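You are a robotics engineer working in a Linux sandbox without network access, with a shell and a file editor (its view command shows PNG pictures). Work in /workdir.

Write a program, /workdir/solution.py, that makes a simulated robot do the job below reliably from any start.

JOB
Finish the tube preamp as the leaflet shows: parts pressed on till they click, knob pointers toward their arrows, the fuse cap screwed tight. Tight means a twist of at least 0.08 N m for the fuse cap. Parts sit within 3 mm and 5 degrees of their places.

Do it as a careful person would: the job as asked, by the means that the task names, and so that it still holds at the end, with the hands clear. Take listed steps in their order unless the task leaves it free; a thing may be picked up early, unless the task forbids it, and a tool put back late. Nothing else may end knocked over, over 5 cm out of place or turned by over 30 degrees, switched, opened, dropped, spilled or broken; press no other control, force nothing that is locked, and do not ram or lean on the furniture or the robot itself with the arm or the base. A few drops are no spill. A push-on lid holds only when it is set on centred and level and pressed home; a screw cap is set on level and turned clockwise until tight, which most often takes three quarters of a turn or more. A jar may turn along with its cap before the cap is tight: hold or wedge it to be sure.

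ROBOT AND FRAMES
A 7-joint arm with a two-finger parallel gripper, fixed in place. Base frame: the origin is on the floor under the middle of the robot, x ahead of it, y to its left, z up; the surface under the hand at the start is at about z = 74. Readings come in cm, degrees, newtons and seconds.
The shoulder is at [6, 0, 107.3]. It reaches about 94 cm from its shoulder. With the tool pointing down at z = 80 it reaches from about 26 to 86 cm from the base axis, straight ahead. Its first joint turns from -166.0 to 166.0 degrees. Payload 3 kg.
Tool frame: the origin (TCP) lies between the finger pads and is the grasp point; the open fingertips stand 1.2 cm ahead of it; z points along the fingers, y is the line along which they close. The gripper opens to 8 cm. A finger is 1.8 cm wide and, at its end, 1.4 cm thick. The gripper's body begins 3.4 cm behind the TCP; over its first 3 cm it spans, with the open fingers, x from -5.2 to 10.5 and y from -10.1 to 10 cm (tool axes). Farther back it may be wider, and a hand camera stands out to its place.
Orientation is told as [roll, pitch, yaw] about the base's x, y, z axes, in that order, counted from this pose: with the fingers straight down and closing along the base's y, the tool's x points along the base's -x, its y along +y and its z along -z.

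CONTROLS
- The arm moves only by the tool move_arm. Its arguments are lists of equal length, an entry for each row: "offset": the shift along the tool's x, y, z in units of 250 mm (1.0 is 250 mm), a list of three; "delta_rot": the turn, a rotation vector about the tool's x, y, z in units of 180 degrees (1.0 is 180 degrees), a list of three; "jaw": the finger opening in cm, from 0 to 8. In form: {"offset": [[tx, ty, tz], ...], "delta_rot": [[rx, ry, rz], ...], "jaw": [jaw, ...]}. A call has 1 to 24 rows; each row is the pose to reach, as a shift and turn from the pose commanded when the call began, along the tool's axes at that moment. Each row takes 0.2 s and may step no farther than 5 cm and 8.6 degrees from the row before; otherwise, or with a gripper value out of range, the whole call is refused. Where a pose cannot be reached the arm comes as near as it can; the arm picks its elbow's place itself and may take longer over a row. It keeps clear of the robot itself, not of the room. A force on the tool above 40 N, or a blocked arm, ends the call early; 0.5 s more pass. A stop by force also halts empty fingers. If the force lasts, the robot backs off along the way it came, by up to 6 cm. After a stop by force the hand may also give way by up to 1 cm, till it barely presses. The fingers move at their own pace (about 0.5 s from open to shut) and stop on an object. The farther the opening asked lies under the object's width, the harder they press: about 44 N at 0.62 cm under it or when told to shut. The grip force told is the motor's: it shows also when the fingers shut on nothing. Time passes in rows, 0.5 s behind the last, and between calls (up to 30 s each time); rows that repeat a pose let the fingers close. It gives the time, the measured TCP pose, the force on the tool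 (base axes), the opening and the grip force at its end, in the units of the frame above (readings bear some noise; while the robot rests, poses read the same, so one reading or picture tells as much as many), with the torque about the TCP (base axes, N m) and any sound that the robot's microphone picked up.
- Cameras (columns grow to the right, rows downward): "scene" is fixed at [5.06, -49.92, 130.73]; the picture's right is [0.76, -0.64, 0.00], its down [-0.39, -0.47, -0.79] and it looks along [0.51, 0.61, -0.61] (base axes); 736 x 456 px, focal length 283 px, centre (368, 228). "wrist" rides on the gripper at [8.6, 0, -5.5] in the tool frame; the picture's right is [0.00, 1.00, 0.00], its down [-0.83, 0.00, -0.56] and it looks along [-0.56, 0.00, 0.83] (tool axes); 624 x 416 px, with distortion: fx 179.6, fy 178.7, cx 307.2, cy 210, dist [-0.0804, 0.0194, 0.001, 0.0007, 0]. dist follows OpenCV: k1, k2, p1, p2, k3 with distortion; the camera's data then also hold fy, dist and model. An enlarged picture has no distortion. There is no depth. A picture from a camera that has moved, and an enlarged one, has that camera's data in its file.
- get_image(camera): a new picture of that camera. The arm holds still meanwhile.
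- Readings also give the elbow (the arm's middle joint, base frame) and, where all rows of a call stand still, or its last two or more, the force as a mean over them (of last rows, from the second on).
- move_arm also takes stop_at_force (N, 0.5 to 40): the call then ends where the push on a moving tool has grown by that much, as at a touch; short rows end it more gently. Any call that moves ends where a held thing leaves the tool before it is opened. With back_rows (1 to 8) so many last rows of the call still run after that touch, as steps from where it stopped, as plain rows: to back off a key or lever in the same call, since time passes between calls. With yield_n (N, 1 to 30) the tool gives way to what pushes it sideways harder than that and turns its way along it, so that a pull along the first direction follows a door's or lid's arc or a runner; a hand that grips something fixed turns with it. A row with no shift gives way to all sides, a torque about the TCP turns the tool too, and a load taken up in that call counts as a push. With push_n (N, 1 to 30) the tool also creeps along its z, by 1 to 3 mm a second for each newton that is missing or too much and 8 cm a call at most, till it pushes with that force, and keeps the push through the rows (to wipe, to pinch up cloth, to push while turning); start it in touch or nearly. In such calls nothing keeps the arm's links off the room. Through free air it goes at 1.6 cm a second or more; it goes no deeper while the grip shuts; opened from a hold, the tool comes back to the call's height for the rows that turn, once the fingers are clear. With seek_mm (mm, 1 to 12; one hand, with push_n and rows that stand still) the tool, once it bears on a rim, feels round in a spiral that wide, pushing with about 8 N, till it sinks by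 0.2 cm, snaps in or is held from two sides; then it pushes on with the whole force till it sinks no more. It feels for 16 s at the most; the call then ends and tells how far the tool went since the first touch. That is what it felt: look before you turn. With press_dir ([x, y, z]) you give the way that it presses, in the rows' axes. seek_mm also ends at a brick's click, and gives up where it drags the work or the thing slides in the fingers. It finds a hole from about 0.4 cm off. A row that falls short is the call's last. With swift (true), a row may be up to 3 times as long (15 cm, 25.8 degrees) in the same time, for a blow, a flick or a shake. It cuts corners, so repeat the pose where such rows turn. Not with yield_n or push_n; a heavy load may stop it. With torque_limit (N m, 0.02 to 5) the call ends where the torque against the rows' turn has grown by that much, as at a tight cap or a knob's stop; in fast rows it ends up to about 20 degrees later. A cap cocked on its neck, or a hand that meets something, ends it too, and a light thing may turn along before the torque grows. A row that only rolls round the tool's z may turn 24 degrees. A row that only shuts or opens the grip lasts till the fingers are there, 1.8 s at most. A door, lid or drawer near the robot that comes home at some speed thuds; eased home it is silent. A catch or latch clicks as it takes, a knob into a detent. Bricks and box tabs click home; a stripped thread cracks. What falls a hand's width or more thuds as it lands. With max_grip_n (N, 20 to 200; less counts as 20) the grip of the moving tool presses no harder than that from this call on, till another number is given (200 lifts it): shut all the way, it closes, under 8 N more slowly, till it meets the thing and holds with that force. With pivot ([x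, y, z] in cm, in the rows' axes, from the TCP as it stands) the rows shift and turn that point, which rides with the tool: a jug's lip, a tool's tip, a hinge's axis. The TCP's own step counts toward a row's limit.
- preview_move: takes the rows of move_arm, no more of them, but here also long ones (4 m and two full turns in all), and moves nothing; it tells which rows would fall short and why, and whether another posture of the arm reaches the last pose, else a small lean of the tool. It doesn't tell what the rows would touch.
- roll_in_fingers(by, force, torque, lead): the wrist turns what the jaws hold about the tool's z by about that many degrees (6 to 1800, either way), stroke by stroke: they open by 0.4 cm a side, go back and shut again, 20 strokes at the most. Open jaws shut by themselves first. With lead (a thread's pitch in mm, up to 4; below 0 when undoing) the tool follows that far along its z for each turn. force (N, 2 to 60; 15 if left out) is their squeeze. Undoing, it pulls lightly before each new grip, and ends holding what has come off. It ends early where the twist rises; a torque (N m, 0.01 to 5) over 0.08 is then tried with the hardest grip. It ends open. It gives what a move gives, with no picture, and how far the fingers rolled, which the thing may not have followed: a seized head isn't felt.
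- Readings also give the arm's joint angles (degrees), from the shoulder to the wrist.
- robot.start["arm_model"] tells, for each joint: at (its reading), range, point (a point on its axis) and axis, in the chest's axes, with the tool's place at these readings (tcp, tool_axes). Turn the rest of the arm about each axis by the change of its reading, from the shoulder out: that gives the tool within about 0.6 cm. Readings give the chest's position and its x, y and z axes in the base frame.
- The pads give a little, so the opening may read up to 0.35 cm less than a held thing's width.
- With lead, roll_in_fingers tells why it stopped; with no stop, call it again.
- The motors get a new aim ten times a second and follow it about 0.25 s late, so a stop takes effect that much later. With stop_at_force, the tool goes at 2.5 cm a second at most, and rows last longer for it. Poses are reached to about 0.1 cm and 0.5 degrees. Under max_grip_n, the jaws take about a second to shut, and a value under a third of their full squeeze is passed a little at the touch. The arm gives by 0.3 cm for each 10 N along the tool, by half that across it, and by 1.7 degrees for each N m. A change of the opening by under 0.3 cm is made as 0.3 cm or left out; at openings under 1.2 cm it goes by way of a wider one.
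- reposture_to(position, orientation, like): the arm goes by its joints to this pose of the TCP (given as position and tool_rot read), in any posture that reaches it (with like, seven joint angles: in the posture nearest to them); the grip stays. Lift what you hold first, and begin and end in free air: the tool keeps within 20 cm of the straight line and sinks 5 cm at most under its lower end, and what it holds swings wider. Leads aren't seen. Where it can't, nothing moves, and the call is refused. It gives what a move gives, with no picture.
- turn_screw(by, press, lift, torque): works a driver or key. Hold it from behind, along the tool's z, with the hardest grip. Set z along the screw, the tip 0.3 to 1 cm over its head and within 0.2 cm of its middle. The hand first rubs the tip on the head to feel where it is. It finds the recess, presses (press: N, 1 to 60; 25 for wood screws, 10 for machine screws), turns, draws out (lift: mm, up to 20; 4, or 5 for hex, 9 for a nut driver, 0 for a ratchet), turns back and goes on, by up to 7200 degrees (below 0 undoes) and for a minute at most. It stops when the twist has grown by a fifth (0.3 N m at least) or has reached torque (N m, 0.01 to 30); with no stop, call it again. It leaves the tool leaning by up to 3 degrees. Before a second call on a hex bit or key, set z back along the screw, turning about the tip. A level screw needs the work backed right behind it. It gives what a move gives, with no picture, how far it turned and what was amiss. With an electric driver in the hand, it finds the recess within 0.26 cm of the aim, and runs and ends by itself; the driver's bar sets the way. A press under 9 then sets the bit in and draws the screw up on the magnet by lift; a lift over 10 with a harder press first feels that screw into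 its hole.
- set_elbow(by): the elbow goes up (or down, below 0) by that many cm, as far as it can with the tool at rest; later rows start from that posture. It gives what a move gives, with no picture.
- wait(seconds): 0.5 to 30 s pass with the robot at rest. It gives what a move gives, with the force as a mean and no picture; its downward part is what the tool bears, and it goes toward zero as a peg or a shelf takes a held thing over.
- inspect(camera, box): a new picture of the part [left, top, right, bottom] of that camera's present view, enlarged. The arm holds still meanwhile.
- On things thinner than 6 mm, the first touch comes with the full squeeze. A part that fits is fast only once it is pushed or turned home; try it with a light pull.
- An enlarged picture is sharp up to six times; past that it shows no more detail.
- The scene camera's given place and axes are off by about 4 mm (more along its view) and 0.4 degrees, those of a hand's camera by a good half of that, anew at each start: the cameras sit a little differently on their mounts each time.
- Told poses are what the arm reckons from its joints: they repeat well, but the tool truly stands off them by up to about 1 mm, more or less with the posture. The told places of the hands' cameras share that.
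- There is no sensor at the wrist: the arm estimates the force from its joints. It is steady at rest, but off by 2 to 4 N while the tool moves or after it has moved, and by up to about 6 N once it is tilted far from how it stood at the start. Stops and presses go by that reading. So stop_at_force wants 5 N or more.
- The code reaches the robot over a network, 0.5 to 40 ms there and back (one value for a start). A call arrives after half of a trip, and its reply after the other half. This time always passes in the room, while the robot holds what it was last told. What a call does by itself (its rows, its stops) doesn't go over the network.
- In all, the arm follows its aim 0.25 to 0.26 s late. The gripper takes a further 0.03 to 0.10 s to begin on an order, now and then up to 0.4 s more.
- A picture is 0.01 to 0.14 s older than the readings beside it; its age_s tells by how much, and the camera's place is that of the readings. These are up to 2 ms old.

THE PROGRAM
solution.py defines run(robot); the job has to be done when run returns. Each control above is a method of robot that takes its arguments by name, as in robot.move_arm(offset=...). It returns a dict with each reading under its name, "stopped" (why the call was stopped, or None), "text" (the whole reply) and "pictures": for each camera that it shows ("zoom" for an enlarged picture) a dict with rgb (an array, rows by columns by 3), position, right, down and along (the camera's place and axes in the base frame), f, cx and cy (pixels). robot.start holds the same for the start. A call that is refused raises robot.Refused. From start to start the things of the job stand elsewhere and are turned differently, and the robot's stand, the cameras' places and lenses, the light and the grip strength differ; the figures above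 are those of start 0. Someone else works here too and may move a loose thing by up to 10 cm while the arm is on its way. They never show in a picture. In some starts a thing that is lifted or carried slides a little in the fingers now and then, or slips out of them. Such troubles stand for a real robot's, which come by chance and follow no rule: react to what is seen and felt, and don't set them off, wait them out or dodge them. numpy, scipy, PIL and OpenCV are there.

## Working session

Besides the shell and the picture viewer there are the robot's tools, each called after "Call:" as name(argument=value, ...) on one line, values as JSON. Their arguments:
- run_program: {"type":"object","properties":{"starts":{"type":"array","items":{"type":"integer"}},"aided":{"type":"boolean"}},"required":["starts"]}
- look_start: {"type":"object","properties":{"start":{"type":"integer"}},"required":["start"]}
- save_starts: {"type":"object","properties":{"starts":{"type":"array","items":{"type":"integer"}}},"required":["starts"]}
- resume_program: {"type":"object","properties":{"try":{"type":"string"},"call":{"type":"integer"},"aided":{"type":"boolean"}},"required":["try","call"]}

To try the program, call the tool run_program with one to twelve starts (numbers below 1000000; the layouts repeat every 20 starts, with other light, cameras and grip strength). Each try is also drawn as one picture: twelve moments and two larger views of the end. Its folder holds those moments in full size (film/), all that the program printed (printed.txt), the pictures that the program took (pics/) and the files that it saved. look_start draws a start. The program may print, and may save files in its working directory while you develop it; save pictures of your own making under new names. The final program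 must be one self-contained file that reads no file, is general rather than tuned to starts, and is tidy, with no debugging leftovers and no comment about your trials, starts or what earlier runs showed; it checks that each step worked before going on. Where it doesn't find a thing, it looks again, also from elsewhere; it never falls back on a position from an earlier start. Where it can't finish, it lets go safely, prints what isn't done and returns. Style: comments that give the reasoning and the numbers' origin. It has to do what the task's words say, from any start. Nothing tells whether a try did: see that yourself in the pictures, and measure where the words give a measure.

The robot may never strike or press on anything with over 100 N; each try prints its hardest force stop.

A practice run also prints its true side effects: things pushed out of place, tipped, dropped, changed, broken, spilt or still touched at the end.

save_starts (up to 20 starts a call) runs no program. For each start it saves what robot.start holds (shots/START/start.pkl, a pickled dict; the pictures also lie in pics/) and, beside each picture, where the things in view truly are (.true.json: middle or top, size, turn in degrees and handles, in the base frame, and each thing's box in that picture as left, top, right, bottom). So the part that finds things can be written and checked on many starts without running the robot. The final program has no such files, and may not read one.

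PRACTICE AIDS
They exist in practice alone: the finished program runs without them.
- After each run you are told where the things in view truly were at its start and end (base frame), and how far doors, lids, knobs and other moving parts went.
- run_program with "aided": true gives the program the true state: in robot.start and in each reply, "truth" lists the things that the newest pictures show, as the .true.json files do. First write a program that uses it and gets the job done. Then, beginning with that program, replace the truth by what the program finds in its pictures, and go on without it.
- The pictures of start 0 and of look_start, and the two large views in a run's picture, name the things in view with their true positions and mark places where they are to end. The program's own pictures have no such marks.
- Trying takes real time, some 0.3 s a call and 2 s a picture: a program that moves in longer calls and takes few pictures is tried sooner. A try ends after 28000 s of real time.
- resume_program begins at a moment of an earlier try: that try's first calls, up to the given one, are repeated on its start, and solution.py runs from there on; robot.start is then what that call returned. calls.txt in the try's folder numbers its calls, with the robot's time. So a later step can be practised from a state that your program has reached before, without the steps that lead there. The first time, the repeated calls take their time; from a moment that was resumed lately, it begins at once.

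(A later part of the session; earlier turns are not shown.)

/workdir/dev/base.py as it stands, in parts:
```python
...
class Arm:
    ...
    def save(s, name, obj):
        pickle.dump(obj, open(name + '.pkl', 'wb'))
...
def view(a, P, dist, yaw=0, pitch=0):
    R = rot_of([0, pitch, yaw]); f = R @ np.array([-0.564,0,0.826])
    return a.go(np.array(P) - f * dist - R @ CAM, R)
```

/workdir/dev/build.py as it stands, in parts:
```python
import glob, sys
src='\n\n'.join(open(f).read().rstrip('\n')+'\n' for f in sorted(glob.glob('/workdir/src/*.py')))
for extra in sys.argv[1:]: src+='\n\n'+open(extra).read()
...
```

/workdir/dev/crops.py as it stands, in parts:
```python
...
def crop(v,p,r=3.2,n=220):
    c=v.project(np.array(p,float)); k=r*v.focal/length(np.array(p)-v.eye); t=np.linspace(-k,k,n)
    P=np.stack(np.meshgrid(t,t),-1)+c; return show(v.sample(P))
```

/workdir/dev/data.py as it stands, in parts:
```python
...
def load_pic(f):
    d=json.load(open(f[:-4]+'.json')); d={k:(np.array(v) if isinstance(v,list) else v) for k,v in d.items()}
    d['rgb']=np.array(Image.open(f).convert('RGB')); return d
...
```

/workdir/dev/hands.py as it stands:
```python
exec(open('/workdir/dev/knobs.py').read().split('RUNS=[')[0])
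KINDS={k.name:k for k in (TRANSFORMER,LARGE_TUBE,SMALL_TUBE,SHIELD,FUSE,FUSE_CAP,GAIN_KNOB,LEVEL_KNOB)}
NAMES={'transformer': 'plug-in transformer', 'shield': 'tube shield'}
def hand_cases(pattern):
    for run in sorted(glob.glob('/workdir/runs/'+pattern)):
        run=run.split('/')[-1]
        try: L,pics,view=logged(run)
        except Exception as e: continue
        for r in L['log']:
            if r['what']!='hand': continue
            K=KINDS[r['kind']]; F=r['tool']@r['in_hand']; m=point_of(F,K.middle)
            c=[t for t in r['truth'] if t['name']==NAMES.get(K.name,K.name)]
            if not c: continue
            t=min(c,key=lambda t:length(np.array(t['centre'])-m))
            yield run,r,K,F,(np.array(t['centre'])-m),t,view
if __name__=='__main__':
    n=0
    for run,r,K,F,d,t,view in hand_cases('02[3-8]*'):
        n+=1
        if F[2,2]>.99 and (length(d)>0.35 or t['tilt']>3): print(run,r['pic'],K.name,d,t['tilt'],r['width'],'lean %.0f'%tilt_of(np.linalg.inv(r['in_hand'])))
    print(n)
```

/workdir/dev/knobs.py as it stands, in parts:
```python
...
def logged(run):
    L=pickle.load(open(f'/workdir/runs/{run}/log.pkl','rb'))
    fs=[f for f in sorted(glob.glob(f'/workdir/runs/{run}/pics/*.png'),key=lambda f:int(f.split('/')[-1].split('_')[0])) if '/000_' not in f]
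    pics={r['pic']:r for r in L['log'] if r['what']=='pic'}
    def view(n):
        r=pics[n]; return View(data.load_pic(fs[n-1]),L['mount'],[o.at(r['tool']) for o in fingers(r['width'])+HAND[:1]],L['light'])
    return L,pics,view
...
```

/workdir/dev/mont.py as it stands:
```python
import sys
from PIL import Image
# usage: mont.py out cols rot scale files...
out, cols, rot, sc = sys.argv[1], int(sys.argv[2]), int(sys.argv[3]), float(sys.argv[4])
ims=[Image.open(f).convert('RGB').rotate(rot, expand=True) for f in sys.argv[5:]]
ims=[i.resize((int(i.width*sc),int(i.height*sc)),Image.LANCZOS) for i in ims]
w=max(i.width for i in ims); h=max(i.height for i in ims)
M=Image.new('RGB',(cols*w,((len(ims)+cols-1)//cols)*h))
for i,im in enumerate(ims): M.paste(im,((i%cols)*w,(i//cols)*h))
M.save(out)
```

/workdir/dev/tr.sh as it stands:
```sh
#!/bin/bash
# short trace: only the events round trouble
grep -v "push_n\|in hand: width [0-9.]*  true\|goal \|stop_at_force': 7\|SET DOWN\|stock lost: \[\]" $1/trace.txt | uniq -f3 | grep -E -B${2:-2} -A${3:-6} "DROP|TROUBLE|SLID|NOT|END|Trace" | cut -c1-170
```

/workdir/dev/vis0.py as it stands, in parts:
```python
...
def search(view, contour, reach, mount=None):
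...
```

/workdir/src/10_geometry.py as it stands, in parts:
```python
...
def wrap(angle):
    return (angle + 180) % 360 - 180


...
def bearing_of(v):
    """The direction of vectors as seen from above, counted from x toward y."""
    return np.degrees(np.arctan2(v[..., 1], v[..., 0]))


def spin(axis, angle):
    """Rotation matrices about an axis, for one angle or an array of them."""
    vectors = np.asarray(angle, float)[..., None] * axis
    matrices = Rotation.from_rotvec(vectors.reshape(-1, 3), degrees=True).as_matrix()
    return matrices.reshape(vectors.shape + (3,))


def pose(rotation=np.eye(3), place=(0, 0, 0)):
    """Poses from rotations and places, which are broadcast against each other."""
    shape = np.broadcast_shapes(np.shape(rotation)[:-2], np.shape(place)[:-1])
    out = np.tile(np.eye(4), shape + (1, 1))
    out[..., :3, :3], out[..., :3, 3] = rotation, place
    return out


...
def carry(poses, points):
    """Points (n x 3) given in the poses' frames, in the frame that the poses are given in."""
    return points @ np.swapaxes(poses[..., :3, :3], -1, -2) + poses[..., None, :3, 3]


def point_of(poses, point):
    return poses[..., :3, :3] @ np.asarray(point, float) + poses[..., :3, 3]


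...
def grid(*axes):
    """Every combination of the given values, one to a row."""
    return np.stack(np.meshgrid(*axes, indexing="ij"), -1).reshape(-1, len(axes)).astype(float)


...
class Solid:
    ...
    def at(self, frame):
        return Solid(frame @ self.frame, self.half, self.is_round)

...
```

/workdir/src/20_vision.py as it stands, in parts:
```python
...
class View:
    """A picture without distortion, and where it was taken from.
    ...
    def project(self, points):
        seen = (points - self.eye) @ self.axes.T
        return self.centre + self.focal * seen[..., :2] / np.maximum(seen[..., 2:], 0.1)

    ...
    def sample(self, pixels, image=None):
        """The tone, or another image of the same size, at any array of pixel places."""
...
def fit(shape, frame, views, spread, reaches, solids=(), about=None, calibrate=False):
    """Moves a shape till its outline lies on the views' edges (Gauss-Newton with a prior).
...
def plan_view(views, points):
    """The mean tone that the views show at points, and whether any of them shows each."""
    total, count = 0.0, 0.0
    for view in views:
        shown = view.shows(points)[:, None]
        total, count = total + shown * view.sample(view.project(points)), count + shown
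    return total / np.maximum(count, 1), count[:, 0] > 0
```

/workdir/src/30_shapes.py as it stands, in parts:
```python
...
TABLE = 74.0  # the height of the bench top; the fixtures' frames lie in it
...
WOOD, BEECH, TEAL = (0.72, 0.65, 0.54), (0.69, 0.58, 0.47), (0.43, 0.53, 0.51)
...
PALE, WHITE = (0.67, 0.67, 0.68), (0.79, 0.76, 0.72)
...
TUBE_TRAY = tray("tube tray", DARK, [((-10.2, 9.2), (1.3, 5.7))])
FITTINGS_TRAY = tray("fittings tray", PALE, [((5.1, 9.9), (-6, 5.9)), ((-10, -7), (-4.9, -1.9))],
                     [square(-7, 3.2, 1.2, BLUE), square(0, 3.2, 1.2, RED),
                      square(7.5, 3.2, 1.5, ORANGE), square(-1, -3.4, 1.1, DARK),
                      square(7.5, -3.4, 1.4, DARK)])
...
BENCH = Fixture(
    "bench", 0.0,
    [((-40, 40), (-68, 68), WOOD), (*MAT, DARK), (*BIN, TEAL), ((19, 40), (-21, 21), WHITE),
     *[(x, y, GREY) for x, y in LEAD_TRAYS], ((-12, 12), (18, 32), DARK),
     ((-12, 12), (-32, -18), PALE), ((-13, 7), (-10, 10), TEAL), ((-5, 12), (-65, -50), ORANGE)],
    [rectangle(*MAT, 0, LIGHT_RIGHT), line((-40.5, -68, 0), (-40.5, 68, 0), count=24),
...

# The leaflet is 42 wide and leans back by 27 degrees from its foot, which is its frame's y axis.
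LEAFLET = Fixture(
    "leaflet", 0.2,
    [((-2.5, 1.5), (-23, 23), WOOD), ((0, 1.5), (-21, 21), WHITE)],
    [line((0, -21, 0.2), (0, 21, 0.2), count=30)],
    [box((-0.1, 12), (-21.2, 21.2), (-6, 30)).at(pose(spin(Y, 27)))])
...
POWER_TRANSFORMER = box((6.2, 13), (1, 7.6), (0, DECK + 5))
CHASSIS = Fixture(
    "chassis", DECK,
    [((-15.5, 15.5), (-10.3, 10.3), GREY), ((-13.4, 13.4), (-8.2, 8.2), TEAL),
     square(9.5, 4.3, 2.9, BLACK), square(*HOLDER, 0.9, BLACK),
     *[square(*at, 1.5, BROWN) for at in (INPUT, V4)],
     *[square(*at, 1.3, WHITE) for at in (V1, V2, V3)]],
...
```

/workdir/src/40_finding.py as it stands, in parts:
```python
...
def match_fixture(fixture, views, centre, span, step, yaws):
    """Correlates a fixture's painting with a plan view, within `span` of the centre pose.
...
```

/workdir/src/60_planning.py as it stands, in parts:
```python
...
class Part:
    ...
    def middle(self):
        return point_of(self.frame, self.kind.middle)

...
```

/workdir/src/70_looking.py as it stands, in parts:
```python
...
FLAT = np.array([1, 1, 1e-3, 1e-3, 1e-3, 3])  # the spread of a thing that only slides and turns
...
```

```bash
cd /workdir && for s in 108; do echo == $s; dev/tr.sh runs/038_start$s 4 6; done; grep -c "seek_mm" runs/038*/trace.txt | tr '\n' ' '; echo; grep -H "SLID\|follow short\|CENTRE\|NOT\|pop\|thud\|reposture\|stock lost: \['" runs/038*/trace.txt | cut -c10-200
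```

```text
== 108
    identify 0.60 2 [28.97 36.29 74.93] true-est [0.03 0.01 0.07] tilt 90/92
[c174 p36 t250]   examine small tube [28.94 36.12 75.05] True true-est [ 0.03  0.01 -0.05] tilt 90/90
[c174 p36 t250] TAKE small tube [28.97 36.29 75.05] lean 65 tilt 25 short 0.81 open 3.76 room 0.29
    refit small tube True shift [-0.03 -0.09 -0.08] turn 1.3 true-est [0.05 0.1  0.03] tilt 90/91
[c183 p37 t265] TROUBLE the fingers did not get hold of the small tube
    identify 0.66 2 [28.97 36.26 74.94] true-est [0.03 0.04 0.06] tilt 90/91
[c192 p39 t274]   examine small tube [28.97 36.29 75.05] True true-est [ 0.03  0.04 -0.05] tilt 90/90
[c192 p39 t274] TAKE small tube [28.97 36.26 75.05] lean 66 tilt 24 short 0.78 open 3.31 room 0.27
    refit small tube True shift [-0.04 -0.05 -0.06] turn 1.3 true-est [0.07 0.09 0.01] tilt 90/91
[c209 p40 t305] TAKE shield [40.06 46.91 77.26] lean 10 tilt 10 short 0.00 open 5.04 room 0.35
    refit shield True shift [ 0.04 -0.04  0.  ] turn 0.0 true-est [ 0.    0.02 -0.06] tilt 0/0
--
[c614 p80 t983] TAKE level knob [69.83 16.26 75.49] lean 0 tilt 0 short 0.00 open 5.30 room 0.35
    refit level knob True shift [-0.03 -0.05 -0.  ] turn 0.3 true-est [ 0.01 -0.02  0.01] tilt 0/0 yaw -46.0/-45.7
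[c624 p81 t997]  INSTALL (-0.5, -5)
    refit level knob True shift [-0.02  0.02 -0.  ] turn 0.4 true-est [ 0.01 -0.07  0.  ] tilt 0/0 yaw -165.0/-165.2
[c644 p84 t1024] END cpu 85
runs/038_start100/trace.txt:1 runs/038_start101/trace.txt:0 runs/038_start102/trace.txt:1 runs/038_start103/trace.txt:0 runs/038_start104/trace.txt:1 runs/038_start105/trace.txt:4 runs/038_start106/trace.txt:1 runs/038_start107/trace.txt:1 runs/038_start108/trace.txt:0 runs/038_start109/trace.txt:1 runs/038_start110/trace.txt:2 runs/038_start111/trace.txt:2 
start100/trace.txt:    CENTRE True [0.16 0.03 0.53]
start102/trace.txt:    CENTRE True [-0.1  -0.08  0.52]
start103/trace.txt:    CENTRE True [ 0.09 -0.07  0.58]
start105/trace.txt:    in hand: width 2.55 SLID [-0.   -0.06  0.62] [ 0.11 -0.43  0.  ] true-est [-0.13  0.11 -0.09] tilt 0/1
start105/trace.txt:    CENTRE True [-0.14  0.07  0.52]
start106/trace.txt:    CENTRE True [-0.16 -0.1   0.52]
start106/trace.txt:    in hand: width 2.54 SLID [ 0.   -0.01  0.88] [ 0.21 -0.62  0.  ] true-est [ 0.03 -0.02 -0.  ] tilt 0/0
start106/trace.txt:    CENTRE True [-0.14 -0.05  0.53]
start107/trace.txt:    in hand: width 1.98 SLID [ 0.22 -0.05  0.34] [-0.12  4.69  0.01] true-est [-0.06  0.08 -0.08] tilt 0/5
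start107/trace.txt:    in hand: width 1.93 SLID [ 0.02 -0.04  1.22] [-0.01  1.05 -0.  ] true-est [ 0.01  0.03 -0.01] tilt 0/1
start109/trace.txt:    CENTRE True [-0.05 -0.11  0.46]
start109/trace.txt:    CENTRE True [-0.04  0.15  0.57]
```

```bash
cd /workdir && sed -n '172,200p' runs/038_start108/calls.txt | cut -c1-260; sed -n '/c174 p36/,/c209 p40/p' runs/038_start108/trace.txt | cut -c1-200; grep -B6 -A8 SLID runs/038_start107/trace.txt | cut -c1-200
```

```text
172 249.2 s move_arm
173 249.9 s move_arm
174 249.9 s inspect
175 255.3 s move_arm
176 256.1 s move_arm
177 256.8 s move_arm
178 256.8 s inspect
179 259.6 s move_arm
180 260.5 s move_arm
181 261.6 s move_arm
182 263.4 s move_arm
183 264.7 s move_arm
184 267.3 s move_arm
185 268.0 s move_arm
186 268.7 s move_arm
187 268.8 s inspect
188 269.9 s move_arm
189 272.2 s move_arm
190 272.9 s move_arm
191 273.7 s move_arm
192 273.7 s inspect
193 280.1 s move_arm
194 281.3 s move_arm
195 282.0 s move_arm
196 282.0 s inspect
197 284.8 s move_arm
198 286.1 s move_arm
199 287.6 s move_arm
200 289.2 s move_arm
[c174 p36 t250]   examine small tube [28.94 36.12 75.05] True true-est [ 0.03  0.01 -0.05] tilt 90/90
[c174 p36 t250] TAKE small tube [28.97 36.29 75.05] lean 65 tilt 25 short 0.81 open 3.76 room 0.29
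    refit small tube True shift [-0.03 -0.09 -0.08] turn 1.3 true-est [0.05 0.1  0.03] tilt 90/91
[c183 p37 t265] TROUBLE the fingers did not get hold of the small tube
    identify 0.66 2 [28.97 36.26 74.94] true-est [0.03 0.04 0.06] tilt 90/91
[c192 p39 t274]   examine small tube [28.97 36.29 75.05] True true-est [ 0.03  0.04 -0.05] tilt 90/90
[c192 p39 t274] TAKE small tube [28.97 36.26 75.05] lean 66 tilt 24 short 0.78 open 3.31 room 0.27
    refit small tube True shift [-0.04 -0.05 -0.06] turn 1.3 true-est [0.07 0.09 0.01] tilt 90/91
[c201 p40 t290]  SET DOWN upright [27.53 37.5  74.  ]
     . 206  {'stop_at_force': 7} [27.18, 38.14, 78.13] foot 74.06 F [-1.8, -2.4, 3.4] w 1.96 stopped in row 8: the force on the tool changed by as much as was asked; the commanded pos  
[c209 p40 t305] TAKE shield [40.06 46.91 77.26] lean 10 tilt 10 short 0.00 open 5.04 room 0.35
     . 238  {'push_n': 9} [66.46, 23.19, 85.39] foot 79.16 F [-4.1, 3.81, 8.98] w 2.88   
     . 239  {'push_n': 16} [66.47, 23.22, 85.38] foot 79.15 F [-4.76, 1.8, 15.06] w 2.88   
     . 240  {'push_n': 20} [66.4, 23.27, 85.28] foot 79.05 F [-5.52, 1.45, 18.84] w 2.88  snap 
[c244 p42 t361] TAKE small tube [37.14 30.02 76.65] lean 0 tilt 0 short 0.00 open 4.50 room 0.14
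    refit small tube True shift [-0.09 -0.02  0.  ] turn 0.0 true-est [ 0.05  0.   -0.05] tilt 0/0
[c255 p43 t383]  INSTALL (-10, 0)
    in hand: width 1.98 SLID [ 0.22 -0.05  0.34] [-0.12  4.69  0.01] true-est [-0.06  0.08 -0.08] tilt 0/5
    in hand: width 1.98  true-est [-0.01 -0.03 -0.05] tilt 5/0
     . 272  {'push_n': 9} [56.3, 17.83, 83.88] foot 79.36 F [1.32, -0.67, 4.44] w 1.98   
     . 273  {'push_n': 9} [56.3, 17.83, 83.88] foot 79.36 F [1.05, -1.92, 8.85] w 1.98   
     . 274  {'push_n': 16} [56.27, 17.96, 83.76] foot 79.24 F [0.43, 2.02, 14.85] w 1.98  snap 
[c278 p47 t410] TAKE small tube [37.08 42.   76.65] lean 0 tilt 0 short 0.00 open 4.50 room 0.35
    refit small tube True shift [0.11 0.02 0.  ] turn 0.0 true-est [ 0.01  0.08 -0.05] tilt 0/0
[c288 p48 t426]  INSTALL (-4, 0)
    in hand: width 1.93 SLID [ 0.02 -0.04  1.22] [-0.01  1.05 -0.  ] true-est [ 0.01  0.03 -0.01] tilt 0/1
    in hand: width 1.93  true-est [-0.06  0.02  0.04] tilt 1/0
     . 305  {'push_n': 9} [62.34, 17.87, 84.62] foot 79.27 F [1.22, 0.35, 4.88] w 1.93   
     . 306  {'push_n': 9} [62.33, 17.87, 84.62] foot 79.27 F [1.39, 0.1, 8.89] w 1.93   
     . 307  {'push_n': 16} [62.31, 17.94, 84.52] foot 79.17 F [-2.68, -0.26, 15.55] w 1.93  snap 
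[c311 p52 t453] TAKE small tube [56.54 46.47 77.94] lean 0 tilt 0 short 0.00 open 4.50 room 0.35
    refit small tube True shift [ 0.04 -0.07  0.  ] turn 0.0 true-est [-0.08  0.1  -0.14] tilt 0/0
[c321 p53 t469]  INSTALL (2, 0)
    in hand: width 2.02  true-est [-0.03  0.13 -0.13] tilt 0/0
```

View /workdir/runs/038_start110/film.png

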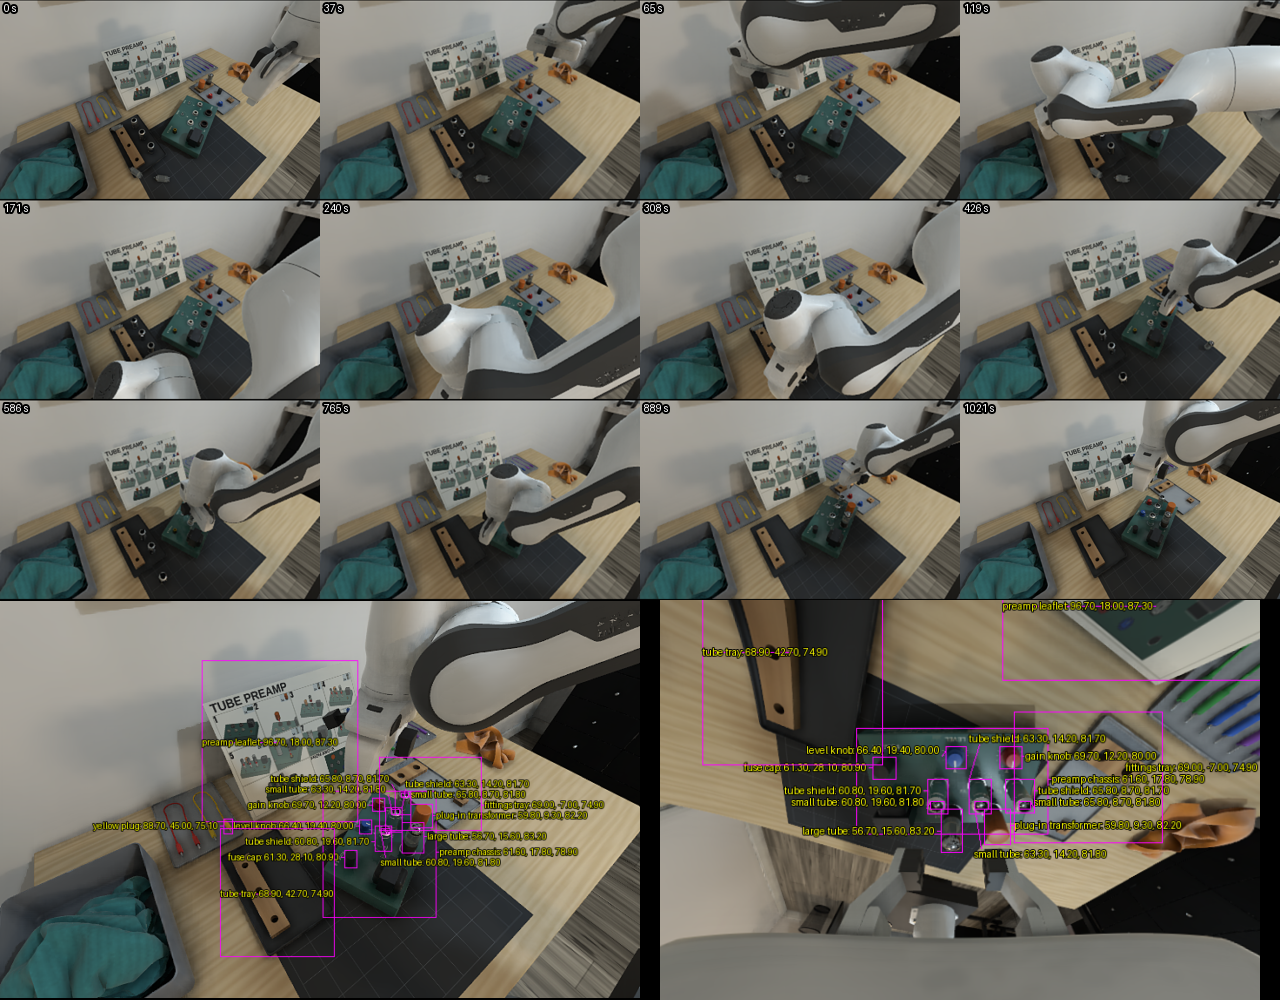

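```bash
cd /workdir; cp -r src /tmp/src_038; grep -n "#" src/*.py | grep -v "# ----" | cut -d: -f3- | sed 's/^.*#/#/' | grep -i "run\|tri\|start\|seen\|measured\|found\|showed\|average\|test" 
```

```text
# A shape of which next to nothing shows has not been found.
# What the things look like. Sizes and tones were measured in the cameras' pictures, and the
# The bench's x runs toward the wall. The mat is a mere print; the bin, the two trays of patch
# Sockets in the chassis frame, whose y runs toward the back, where the dials' arrows are.
# whether a white stripe runs along +y on its top
# Points are dropped where their line of sight runs through the body.
# where it was last seen
# The arm has run into a joint's limit. A change of posture may sink by 5 and
# Till it is measured, the leaflet is kept clear of as if it stood well forward.
# it may have been moved since it was last seen
# The true pose meets a third more edges than a wrong one, on average.
# It may roll; and which way a knob points, or which end of the cap is up, is best seen now.
# it may have been seen wrongly
```

```bash
cd /workdir; ls runs/00[2-7]*/ | head -40; ls runs/002_start4/pics runs/003_start2/pics | head -30
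```

```text
runs/002_start4/:
pics

runs/003_start2/:
calls.txt
film
film.png
pics
printed.txt
solution.py

runs/004_start2/:
calls.txt
film
film.png
pics
printed.txt
solution.py

runs/005_start3/:
calls.txt
film
film.png
pics
printed.txt
solution.py

runs/006_start3/:
calls.txt
film
film.png
hand.pkl
pics
printed.txt
solution.py

runs/007_start0/:
calls.txt
film
film.png
runs/002_start4/pics:
000_scene.json
000_scene.png
000_wrist.json
000_wrist.png

runs/003_start2/pics:
000_scene.json
000_scene.png
000_wrist.json
000_wrist.png
001_zoom.json
001_zoom.png
004_wrist.json
004_wrist.png
006_wrist.json
006_wrist.png
007_zoom.json
007_zoom.png
```

```bash
cd /workdir && python3 - <<'EOF'
import glob, json, numpy as np, cv2
from PIL import Image
# rectify the leaflet in the start scene pictures of all 20 layouts, to check that it is the same everywhere
ims=[]
for s in range(20):
    d=f'shots/{s}/pics/000_scene'
    try:
        cam=json.load(open(d+'.json')); tr=json.load(open(d+'.true.json'))
    except Exception as e:
        print(s,e); continue
    tr=tr if isinstance(tr,list) else tr.get('things',tr)
    t=[t for t in tr if 'leaflet' in t['name']]
    if not t: print(s,'no leaflet'); continue
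    b=t[0]['box']; im=Image.open(d+'.png').convert('RGB').crop(b); ims.append(im.resize((300,240),Image.LANCZOS))
W=Image.new('RGB',(1500,240*((len(ims)+4)//5)))
for i,im in enumerate(ims): W.paste(im,(300*(i%5),240*(i//5)))
W.save('/tmp/leaf.png'); print(len(ims))
EOF
ls runs/003_start2/pics runs/004_start2/pics | tr '\n' ' '
```

```text
0 no leaflet
1 no leaflet
2 no leaflet
3 no leaflet
4 no leaflet
5 no leaflet
6 no leaflet
7 no leaflet
8 no leaflet
9 no leaflet
10 no leaflet
11 no leaflet
12 no leaflet
13 no leaflet
14 no leaflet
15 no leaflet
16 no leaflet
17 no leaflet
18 no leaflet
19 no leaflet
runs/003_start2/pics: 000_scene.json 000_scene.png 000_wrist.json 000_wrist.png 001_zoom.json 001_zoom.png 004_wrist.json 004_wrist.png 006_wrist.json 006_wrist.png 007_zoom.json 007_zoom.png  runs/004_start2/pics: 000_scene.json 000_scene.png 000_wrist.json 000_wrist.png 002_zoom.json 002_zoom.png 003_zoom.json 003_zoom.png 004_zoom.json 004_zoom.png 005_zoom.json 005_zoom.png 006_zoom.json 006_zoom.png 007_zoom.json 007_zoom.png 010_wrist.json 010_wrist.png 011_zoom.json 011_zoom.png 012_zoom.json 012_zoom.png 013_zoom.json 013_zoom.png 014_zoom.json 014_zoom.png 018_wrist.json 018_wrist.png 019_zoom.json 019_zoom.png 020_zoom.json 020_zoom.png 021_zoom.json 021_zoom.png 026_wrist.json 026_wrist.png 027_zoom.json 027_zoom.png 028_zoom.json 028_zoom.png 029_zoom.json 029_zoom.png Traceback (most recent call last):
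    fh = fp.fileno()
         ^^^^^^^^^
AttributeError: '_idat' object has no attribute 'fileno'

During handling of the above exception, another exception occurred:

Traceback (most recent call last):
  File "<stdin>", line 17, in <module>
ValueError: cannot write empty image
```

```bash
cd /workdir && export OMP_NUM_THREADS=1 && cat > dev/leaf.py <<'EOF'
exec(open('/workdir/dev/ident.py').read())
from PIL import Image
ims=[]
runs=sorted(glob.glob('/workdir/runs/03[01]_*'),key=lambda r:int(r.split('start')[1]))
for run in runs:
    L=pickle.load(open(run+'/log.pkl','rb')); F=L['fixtures']['leaflet']@pose(spin(Y,27))
    v=View(data.load_pic(run+'/pics/000_scene.png'),np.zeros(6))
    ys=np.arange(22,-22,-.13); zs=np.arange(31,-1,-.13)
    P=carry(F,grid([0],ys,zs)); t=v.sample(v.project(P),np.float32(data.load_pic(run+'/pics/000_scene.png')['rgb'])).reshape(len(ys),len(zs),3).transpose(1,0,2)
    t=t/np.percentile(t,90)*235
    ims.append(Image.fromarray(np.uint8(np.clip(t,0,255))))
w,h=ims[0].size; W=Image.new('RGB',(w*5,h*4))
for i,im in enumerate(ims): W.paste(im,(w*(i%5),h*(i//5)))
W.save('/tmp/leaf.png'); print(W.size)
EOF
python3 dev/leaf.py; python3 dev/mont.py /tmp/leaf2.png 3 0 0.7 runs/004_start2/pics/00[2-7]_zoom.png
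```

```text
(1695, 988)
```

View /tmp/leaf.png

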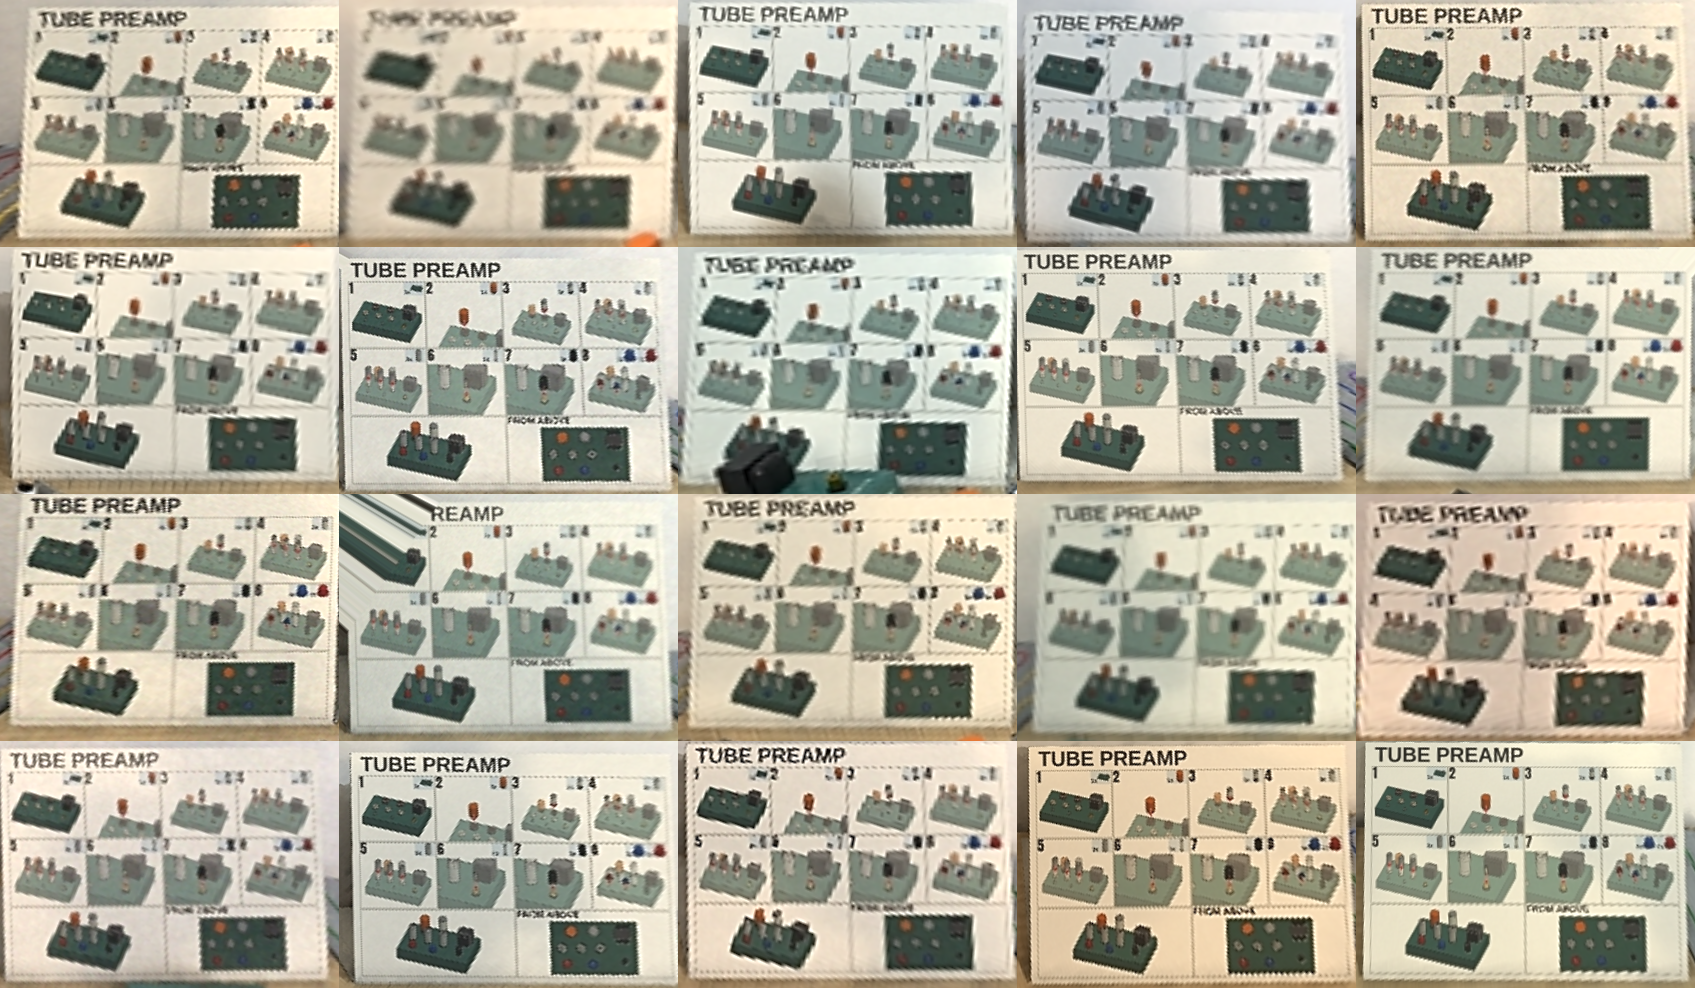

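View /tmp/leaf2.png

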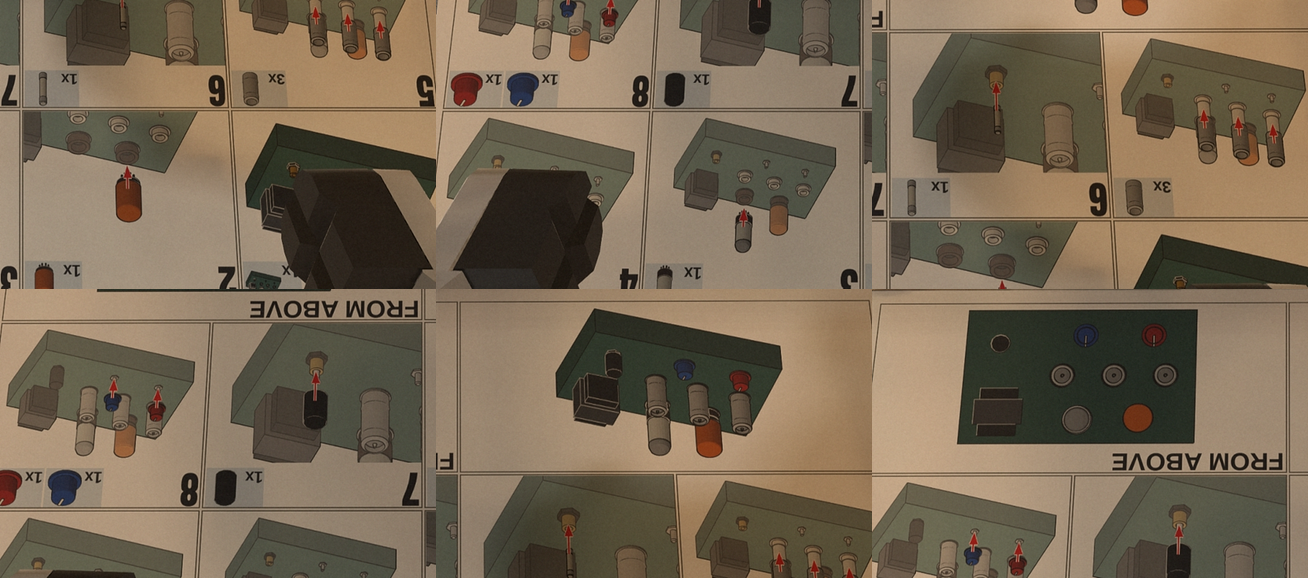

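```bash
cd /workdir && export OMP_NUM_THREADS=1 && cat > dev/test_like.py <<'EOF'
exec(open('/workdir/dev/ident.py').read())
out={}
for run in sorted(glob.glob('/workdir/runs/038_*'))+sorted(glob.glob('/workdir/runs/031_*')):
    name=run.split('/')[-1]; L,pics,view=logged(name)
    v=View(data.load_pic(run+'/pics/000_scene.png'),np.zeros(6))
    F,l=match_fixture(BENCH,[v],pose(place=(40,0,TABLE)),70,2,range(0,360,5)); out.setdefault('scene bench',[]).append(l)
    y=bearing_of(F[:3,0]); l2=match_fixture(BENCH,[v],pose(place=(40,0,TABLE)),70,2,np.arange(y+40,y+320,10))[1]; out.setdefault('scene wrong',[]).append(l2)
    V=[view(n) for n in range(1,5)]; B=L['fixtures']['bench']
    out.setdefault('bench',[]).append(match_fixture(BENCH,V,B,4,.7,range(-6,7,2))[1])
    for fx,place,span,step,yaws in ((CHASSIS,(0,0,0),25,.7,range(0,360,5)),(TUBE_TRAY,(0,25,0),15,.5,range(-30,31,3)),(FITTINGS_TRAY,(0,-25,0),15,.5,range(-30,31,3)),(LEAFLET,(19,0,0),6,.3,range(-10,11))):
        out.setdefault(fx.name,[]).append(match_fixture(fx,V,B@pose(place=place),span,step,yaws)[1])
    V=[view(n) for n in range(5,9)]
    out.setdefault('chassis share',[]).append(fit(CHASSIS,L['fixtures']['chassis'],V,FLAT,(.1,.05,.03),[POWER_TRANSFORMER.at(L['fixtures']['chassis'])])[1])
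for k,v in out.items(): print(k,np.round(np.percentile(v,[0,10,50,100]),2))
EOF
time python3 dev/test_like.py
```

```text
scene bench [0.56 0.58 0.64 0.72]
scene wrong [0.27 0.29 0.31 0.36]
bench [0.62 0.63 0.64 0.68]
chassis [0.49 0.54 0.6  0.65]
tube tray [0.83 0.84 0.88 0.91]
fittings tray [0.69 0.7  0.71 0.74]
leaflet [0.26 0.44 0.79 0.86]
chassis share [0.72 0.74 0.77 0.8 ]
real	1m32.059s
user	1m30.286s
sys	0m0.385s
```

```bash
cd /workdir && export OMP_NUM_THREADS=1 && cat > dev/test_leaf.py <<'EOF'
exec(open('/workdir/dev/ident.py').read())
for run in sorted(glob.glob('/workdir/runs/03[018]_*'),key=lambda r:int(r.split('start')[1])%20):
    name=run.split('/')[-1]; L,pics,view=logged(name)
    V=[view(n) for n in range(1,5)]; B=L['fixtures']['bench']
    F,l=match_fixture(LEAFLET,V,B@pose(place=(19,0,0)),6,.3,range(-10,11))
    G=L['fixtures']['leaflet']
    T=[t for r in pics.values() for t in r['truth'] if 'leaflet' in t['name']]
    loc=point_of(np.linalg.inv(G),T[0]['centre']) if T else None
    sh=plan_view(V,carry(G,grid([0],np.linspace(-22,22,23),[.2])))[1].mean()
    print(name,'%.2f shown %.2f'%(l,sh),loc,T and '%.1f'%wrap(T[0]['yaw']+90-bearing_of(G[:3,0])))
EOF
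time python3 dev/test_leaf.py
```

```text
030_start40 0.82 shown 1.00 [ 9.34  0.48 13.3 ] 0.6
038_start100 0.77 shown 1.00 [ 9.98  0.01 13.3 ] 0.5
030_start41 0.82 shown 1.00 [ 9.48 -0.1  13.3 ] -0.3
038_start101 0.71 shown 1.00 [ 9.46  0.64 13.3 ] 0.0
030_start42 0.75 shown 1.00 [ 9.6  -0.56 13.3 ] -1.0
038_start102 0.79 shown 1.00 [ 9.53 -0.53 13.3 ] -0.6
030_start43 0.76 shown 1.00 [ 9.38 -0.02 13.3 ] -0.2
038_start103 0.69 shown 1.00 [ 9.63  0.19 13.3 ] 0.0
038_start104 0.45 shown 1.00 [ 9.5   0.21 13.3 ] -0.1
031_start44 0.43 shown 1.00 [ 9.33  0.36 13.3 ] -0.1
031_start45 0.75 shown 1.00 [ 9.29 -0.51 13.3 ] -1.2
038_start105 0.84 shown 1.00 [ 9.79  0.5  13.3 ] -0.1
038_start106 0.81 shown 1.00 [ 9.6   0.08 13.3 ] 0.4
030_start46 0.82 shown 1.00 [ 9.11  0.33 13.3 ] 0.3
038_start107 0.26 shown 1.00 [ 9.74  0.17 13.3 ] -0.1
031_start47 0.28 shown 1.00 [ 9.42 -0.31 13.3 ] -0.1
031_start48 0.78 shown 1.00 [ 9.66  0.64 13.3 ] 0.3
038_start108 0.79 shown 1.00 [ 9.63  0.34 13.3 ] 0.2
038_start109 0.75 shown 1.00 [ 9.48  0.38 13.3 ] 0.5
031_start49 0.82 shown 1.00 [ 9.24  0.07 13.3 ] 0.4
031_start50 0.86 shown 1.00 [ 9.58  0.2  13.3 ] 0.7
038_start110 0.83 shown 1.00 [ 9.32  0.34 13.3 ] 0.5
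038_start111 0.82 shown 1.00 [ 9.14 -0.48 13.3 ] -0.1
031_start51 0.81 shown 1.00 [ 9.24  0.03 13.3 ] 0.5
031_start52 0.83 shown 1.00 [ 9.67  0.   13.3 ] -0.3
031_start53 0.72 shown 1.00 [ 9.5   0.07 13.3 ] -0.1
030_start54 0.86 shown 1.00 [ 8.88  0.82 13.3 ] -0.0
030_start55 0.37 shown 1.00 [ 9.37  0.29 13.3 ] 0.4
031_start56 0.81 shown 1.00 [ 9.75 -0.44 13.3 ] -0.4
030_start57 0.85 shown 1.00 [ 9.55  0.24 13.3 ] 0.0
031_start58 0.82 shown 1.00 [ 9.24 -0.11 13.3 ] 0.0
031_start59 0.80 shown 1.00 [ 9.38 -0.45 13.3 ] -0.4
real	0m22.548s
user	0m22.105s
sys	0m0.151s
```

```bash
cd /workdir && export OMP_NUM_THREADS=1 && cat > /tmp/t.py <<'EOF'
exec(open('/workdir/dev/ident.py').read())
from PIL import Image
ims=[]
for name in ('038_start107','030_start55','038_start104','038_start105'):
    L,pics,view=logged(name); V=[view(n) for n in range(1,5)]; G=L['fixtures']['leaflet']
    xs=np.arange(8,-22,-.12); ys=np.arange(28,-28,-.12)
    t,_=plan_view(V,carry(G,grid(xs,ys,[.2]))); ims.append(np.uint8(np.clip(t,0,1).reshape(len(xs),len(ys),3)**2*255*1.3%256))
Image.fromarray(np.vstack([np.hstack(ims[:2]),np.hstack(ims[2:])])).save('/tmp/a.png')
EOF
python3 /tmp/t.py
```

```text
(no output)
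```

View /tmp/a.png

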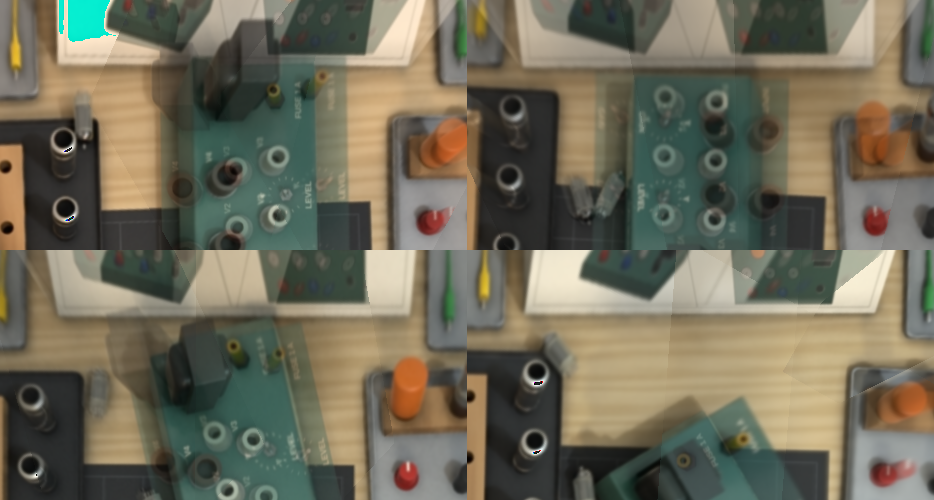

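```bash
cd /workdir && export OMP_NUM_THREADS=1 && python3 - <<'EOF'
def sub(f,a,b):
    p='/workdir/src/'+f; s=open(p).read(); assert s.count(a)==1,(f,a,s.count(a)); open(p,'w').write(s.replace(a,b))
sub('30_shapes.py','''# The leaflet is 42 wide and leans back by 27 degrees from its foot, which is its frame's y axis.
''','''# The leaflet is 42 wide and leans back by 27 degrees from its foot, which is its frame's y axis.
# Only the ends of the foot are painted, since the chassis may hide its middle.
''')
sub('30_shapes.py','''    [((-2.5, 1.5), (-23, 23), WOOD), ((0, 1.5), (-21, 21), WHITE)],
''','''    [*[((-2.5, 1.5), y, WOOD) for y in ((-23, -12), (12, 23))],
     *[((0, 1.5), y, WHITE) for y in ((-21, -12), (12, 21))]],
''')
EOF
sed -i 's/    G=L\[.fixtures.\]\[.leaflet.\]/    G=fit(LEAFLET,F,V,FLAT,WIDE_REACHES)[0]/' dev/test_leaf.py; python3 dev/test_leaf.py | awk '{print $1,$2,$5,$6,$7,$8,$9,$10}' | paste - - 
```

```text
030_start40 0.82 [ 9.48 0.48 13.3 ] 0.3	038_start100 0.82 [ 9.54 -0.21 13.3 ] 0.2
030_start41 0.83 [ 9.39 0.46 13.3 ] -0.1	038_start101 0.75 [ 9.31 0.3 13.3 ] -0.4
030_start42 0.76 [ 9.44 -0.28 13.3 ] -0.4	038_start102 0.80 [ 9.38 -0.5 13.3 ] -0.3
030_start43 0.73 [ 9.32 0.22 13.3 ] -0.0	038_start103 0.71 [ 9.42 -0.12 13.3 ] -0.1
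038_start104 0.74 [ 9.37 0.06 13.3 ] -0.1	031_start44 0.73 [ 9.36 -0.17 13.3 ] -0.1
031_start45 0.76 [ 9.38 -0.02 13.3 ] -0.4	038_start105 0.83 [ 9.35 0.7 13.3 ] -0.2
038_start106 0.83 [ 9.38 -0.05 13.3 ] -0.1	030_start46 0.80 [ 9.48 0.35 13.3 ] 0.3
038_start107 0.76 [ 9.46 1.16 13.3 ] 0.1	031_start47 0.77 [ 9.56 0.51 13.3 ] 0.0
031_start48 0.82 [ 9.39 0.36 13.3 ] 0.4	038_start108 0.79 [ 9.36 0.47 13.3 ] 0.4
038_start109 0.82 [ 9.41 0.32 13.3 ] 0.3	031_start49 0.82 [ 9.29 0.28 13.3 ] 0.4
031_start50 0.85 [ 9.3 0.18 13.3 ] 0.5	038_start110 0.84 [ 9.09 0.18 13.3 ] 0.4
038_start111 0.83 [ 9.22 -0.14 13.3 ] 0.1	031_start51 0.84 [ 9.32 -0.3 13.3 ] -0.1
031_start52 0.85 [ 9.41 -0.16 13.3 ] -0.4	031_start53 0.74 [ 9.15 0.3 13.3 ] 0.3
030_start54 0.84 [ 9.41 0.6 13.3 ] -0.2	030_start55 0.78 [ 9.38 -0.06 13.3 ] 0.4
031_start56 0.79 [ 9.35 -0.44 13.3 ] -0.4	030_start57 0.85 [ 9.39 0.38 13.3 ] 0.1
031_start58 0.82 [ 9.3 -0.47 13.3 ] -0.1	031_start59 0.81 [ 9.55 -0.48 13.3 ] 0.1
```

```bash
cd /workdir && python3 - <<'EOF'
import glob,re,collections,numpy as np
F=collections.defaultdict(list); seeks=collections.defaultdict(list); rolls=[]; ident=[]; room=[]
for f in sorted(glob.glob('runs/03[018]_*/trace.txt')):
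    kind=None; n=0
    for l in open(f):
        m=re.search(r'TAKE (.*?) \[.*room ([-\d.]+)',l)
        if m: kind=m[1]; n=0; room.append((float(m[2]),kind,f[5:18]))
        if 'seek_mm' in l: n+=1
        if 'snap' in l:
            m=re.search(r"F \[(.*?)\]",l); p=re.search(r"'push_n': (\d+)",l)
            F[kind].append(p[1] if p else 'extra'); seeks[kind].append(n)
        m=re.search(r'identify ([\d.]+) (\d) .*true-est \[(.*?)\]',l)
        if m and np.linalg.norm(np.array(m[3].split(),float))<.5: ident.append(float(m[1]))
        if 'roll_in' in l and 'twist' in l: rolls.append(re.search(r'\(([\d.]+), (\[.*?\])\)',l).groups())
for k in F: print(k,dict(collections.Counter(F[k])),'seeks',dict(collections.Counter(seeks[k])))
print(np.sort(ident)[:12],len(ident)); print(sorted(room)[:12]); print([(a,b.split(',')[2]) for a,b in rolls])
EOF
```

```text
transformer {'27': 22, '30': 8, '24': 2} seeks {0: 30, 1: 2}
large tube {'16': 6, '20': 25, '9': 1} seeks {0: 28, 1: 4}
small tube {'16': 67, '20': 28, '9': 1} seeks {0: 92, 1: 3, 2: 1}
shield {'16': 55, '20': 41, '9': 1} seeks {0: 92, 1: 3, 2: 2}
gain knob {'20': 17, '16': 13, '24': 1, '9': 1} seeks {0: 28, 1: 4}
level knob {'20': 20, '16': 12} seeks {0: 28, 1: 4}
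[0.35 0.4  0.4  0.41 0.41 0.41 0.43 0.43 0.43 0.44 0.46 0.46] 220
[(-0.12, 'small tube', '038_start105/'), (-0.06, 'small tube', '038_start110/'), (0.0, 'small tube', '030_start40/t'), (0.0, 'small tube', '030_start42/t'), (0.0, 'small tube', '030_start43/t'), (0.0, 'small tube', '030_start46/t'), (0.0, 'small tube', '030_start54/t'), (0.0, 'small tube', '030_start57/t'), (0.0, 'small tube', '031_start45/t'), (0.0, 'small tube', '031_start45/t'), (0.0, 'small tube', '031_start48/t'), (0.0, 'small tube', '031_start49/t')]
[('352.0', ' -0.01]'), ('342.0', ' 0.01]'), ('356.0', ' -0.15]'), ('354.0', ' 0.05]'), ('376.0', ' -0.16]'), ('377.0', ' 0.05]'), ('351.0', ' 0.03]'), ('369.0', ' 0.02]'), ('373.0', ' 0.04]'), ('371.0', ' 0.1]'), ('366.0', ' 0.25]'), ('351.0', ' 0.11]'), ('377.0', ' 0.06]'), ('344.0', ' 0.02]'), ('371.0', ' 0.07]'), ('353.0', ' 0.2]'), ('332.0', ' -0.07]'), ('359.0', ' -0.05]'), ('372.0', ' 0.0]'), ('365.0', ' 0.01]'), ('352.0', ' 0.05]'), ('349.0', ' -0.14]'), ('356.0', ' 0.17]'), ('354.0', ' -0.07]'), ('356.0', ' 0.11]'), ('370.0', ' -0.09]'), ('360.0', ' 0.03]'), ('357.0', ' -0.18]'), ('351.0', ' -0.12]'), ('351.0', ' -0.18]'), ('366.0', ' -0.21]'), ('366.0', ' -0.18]')]
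```

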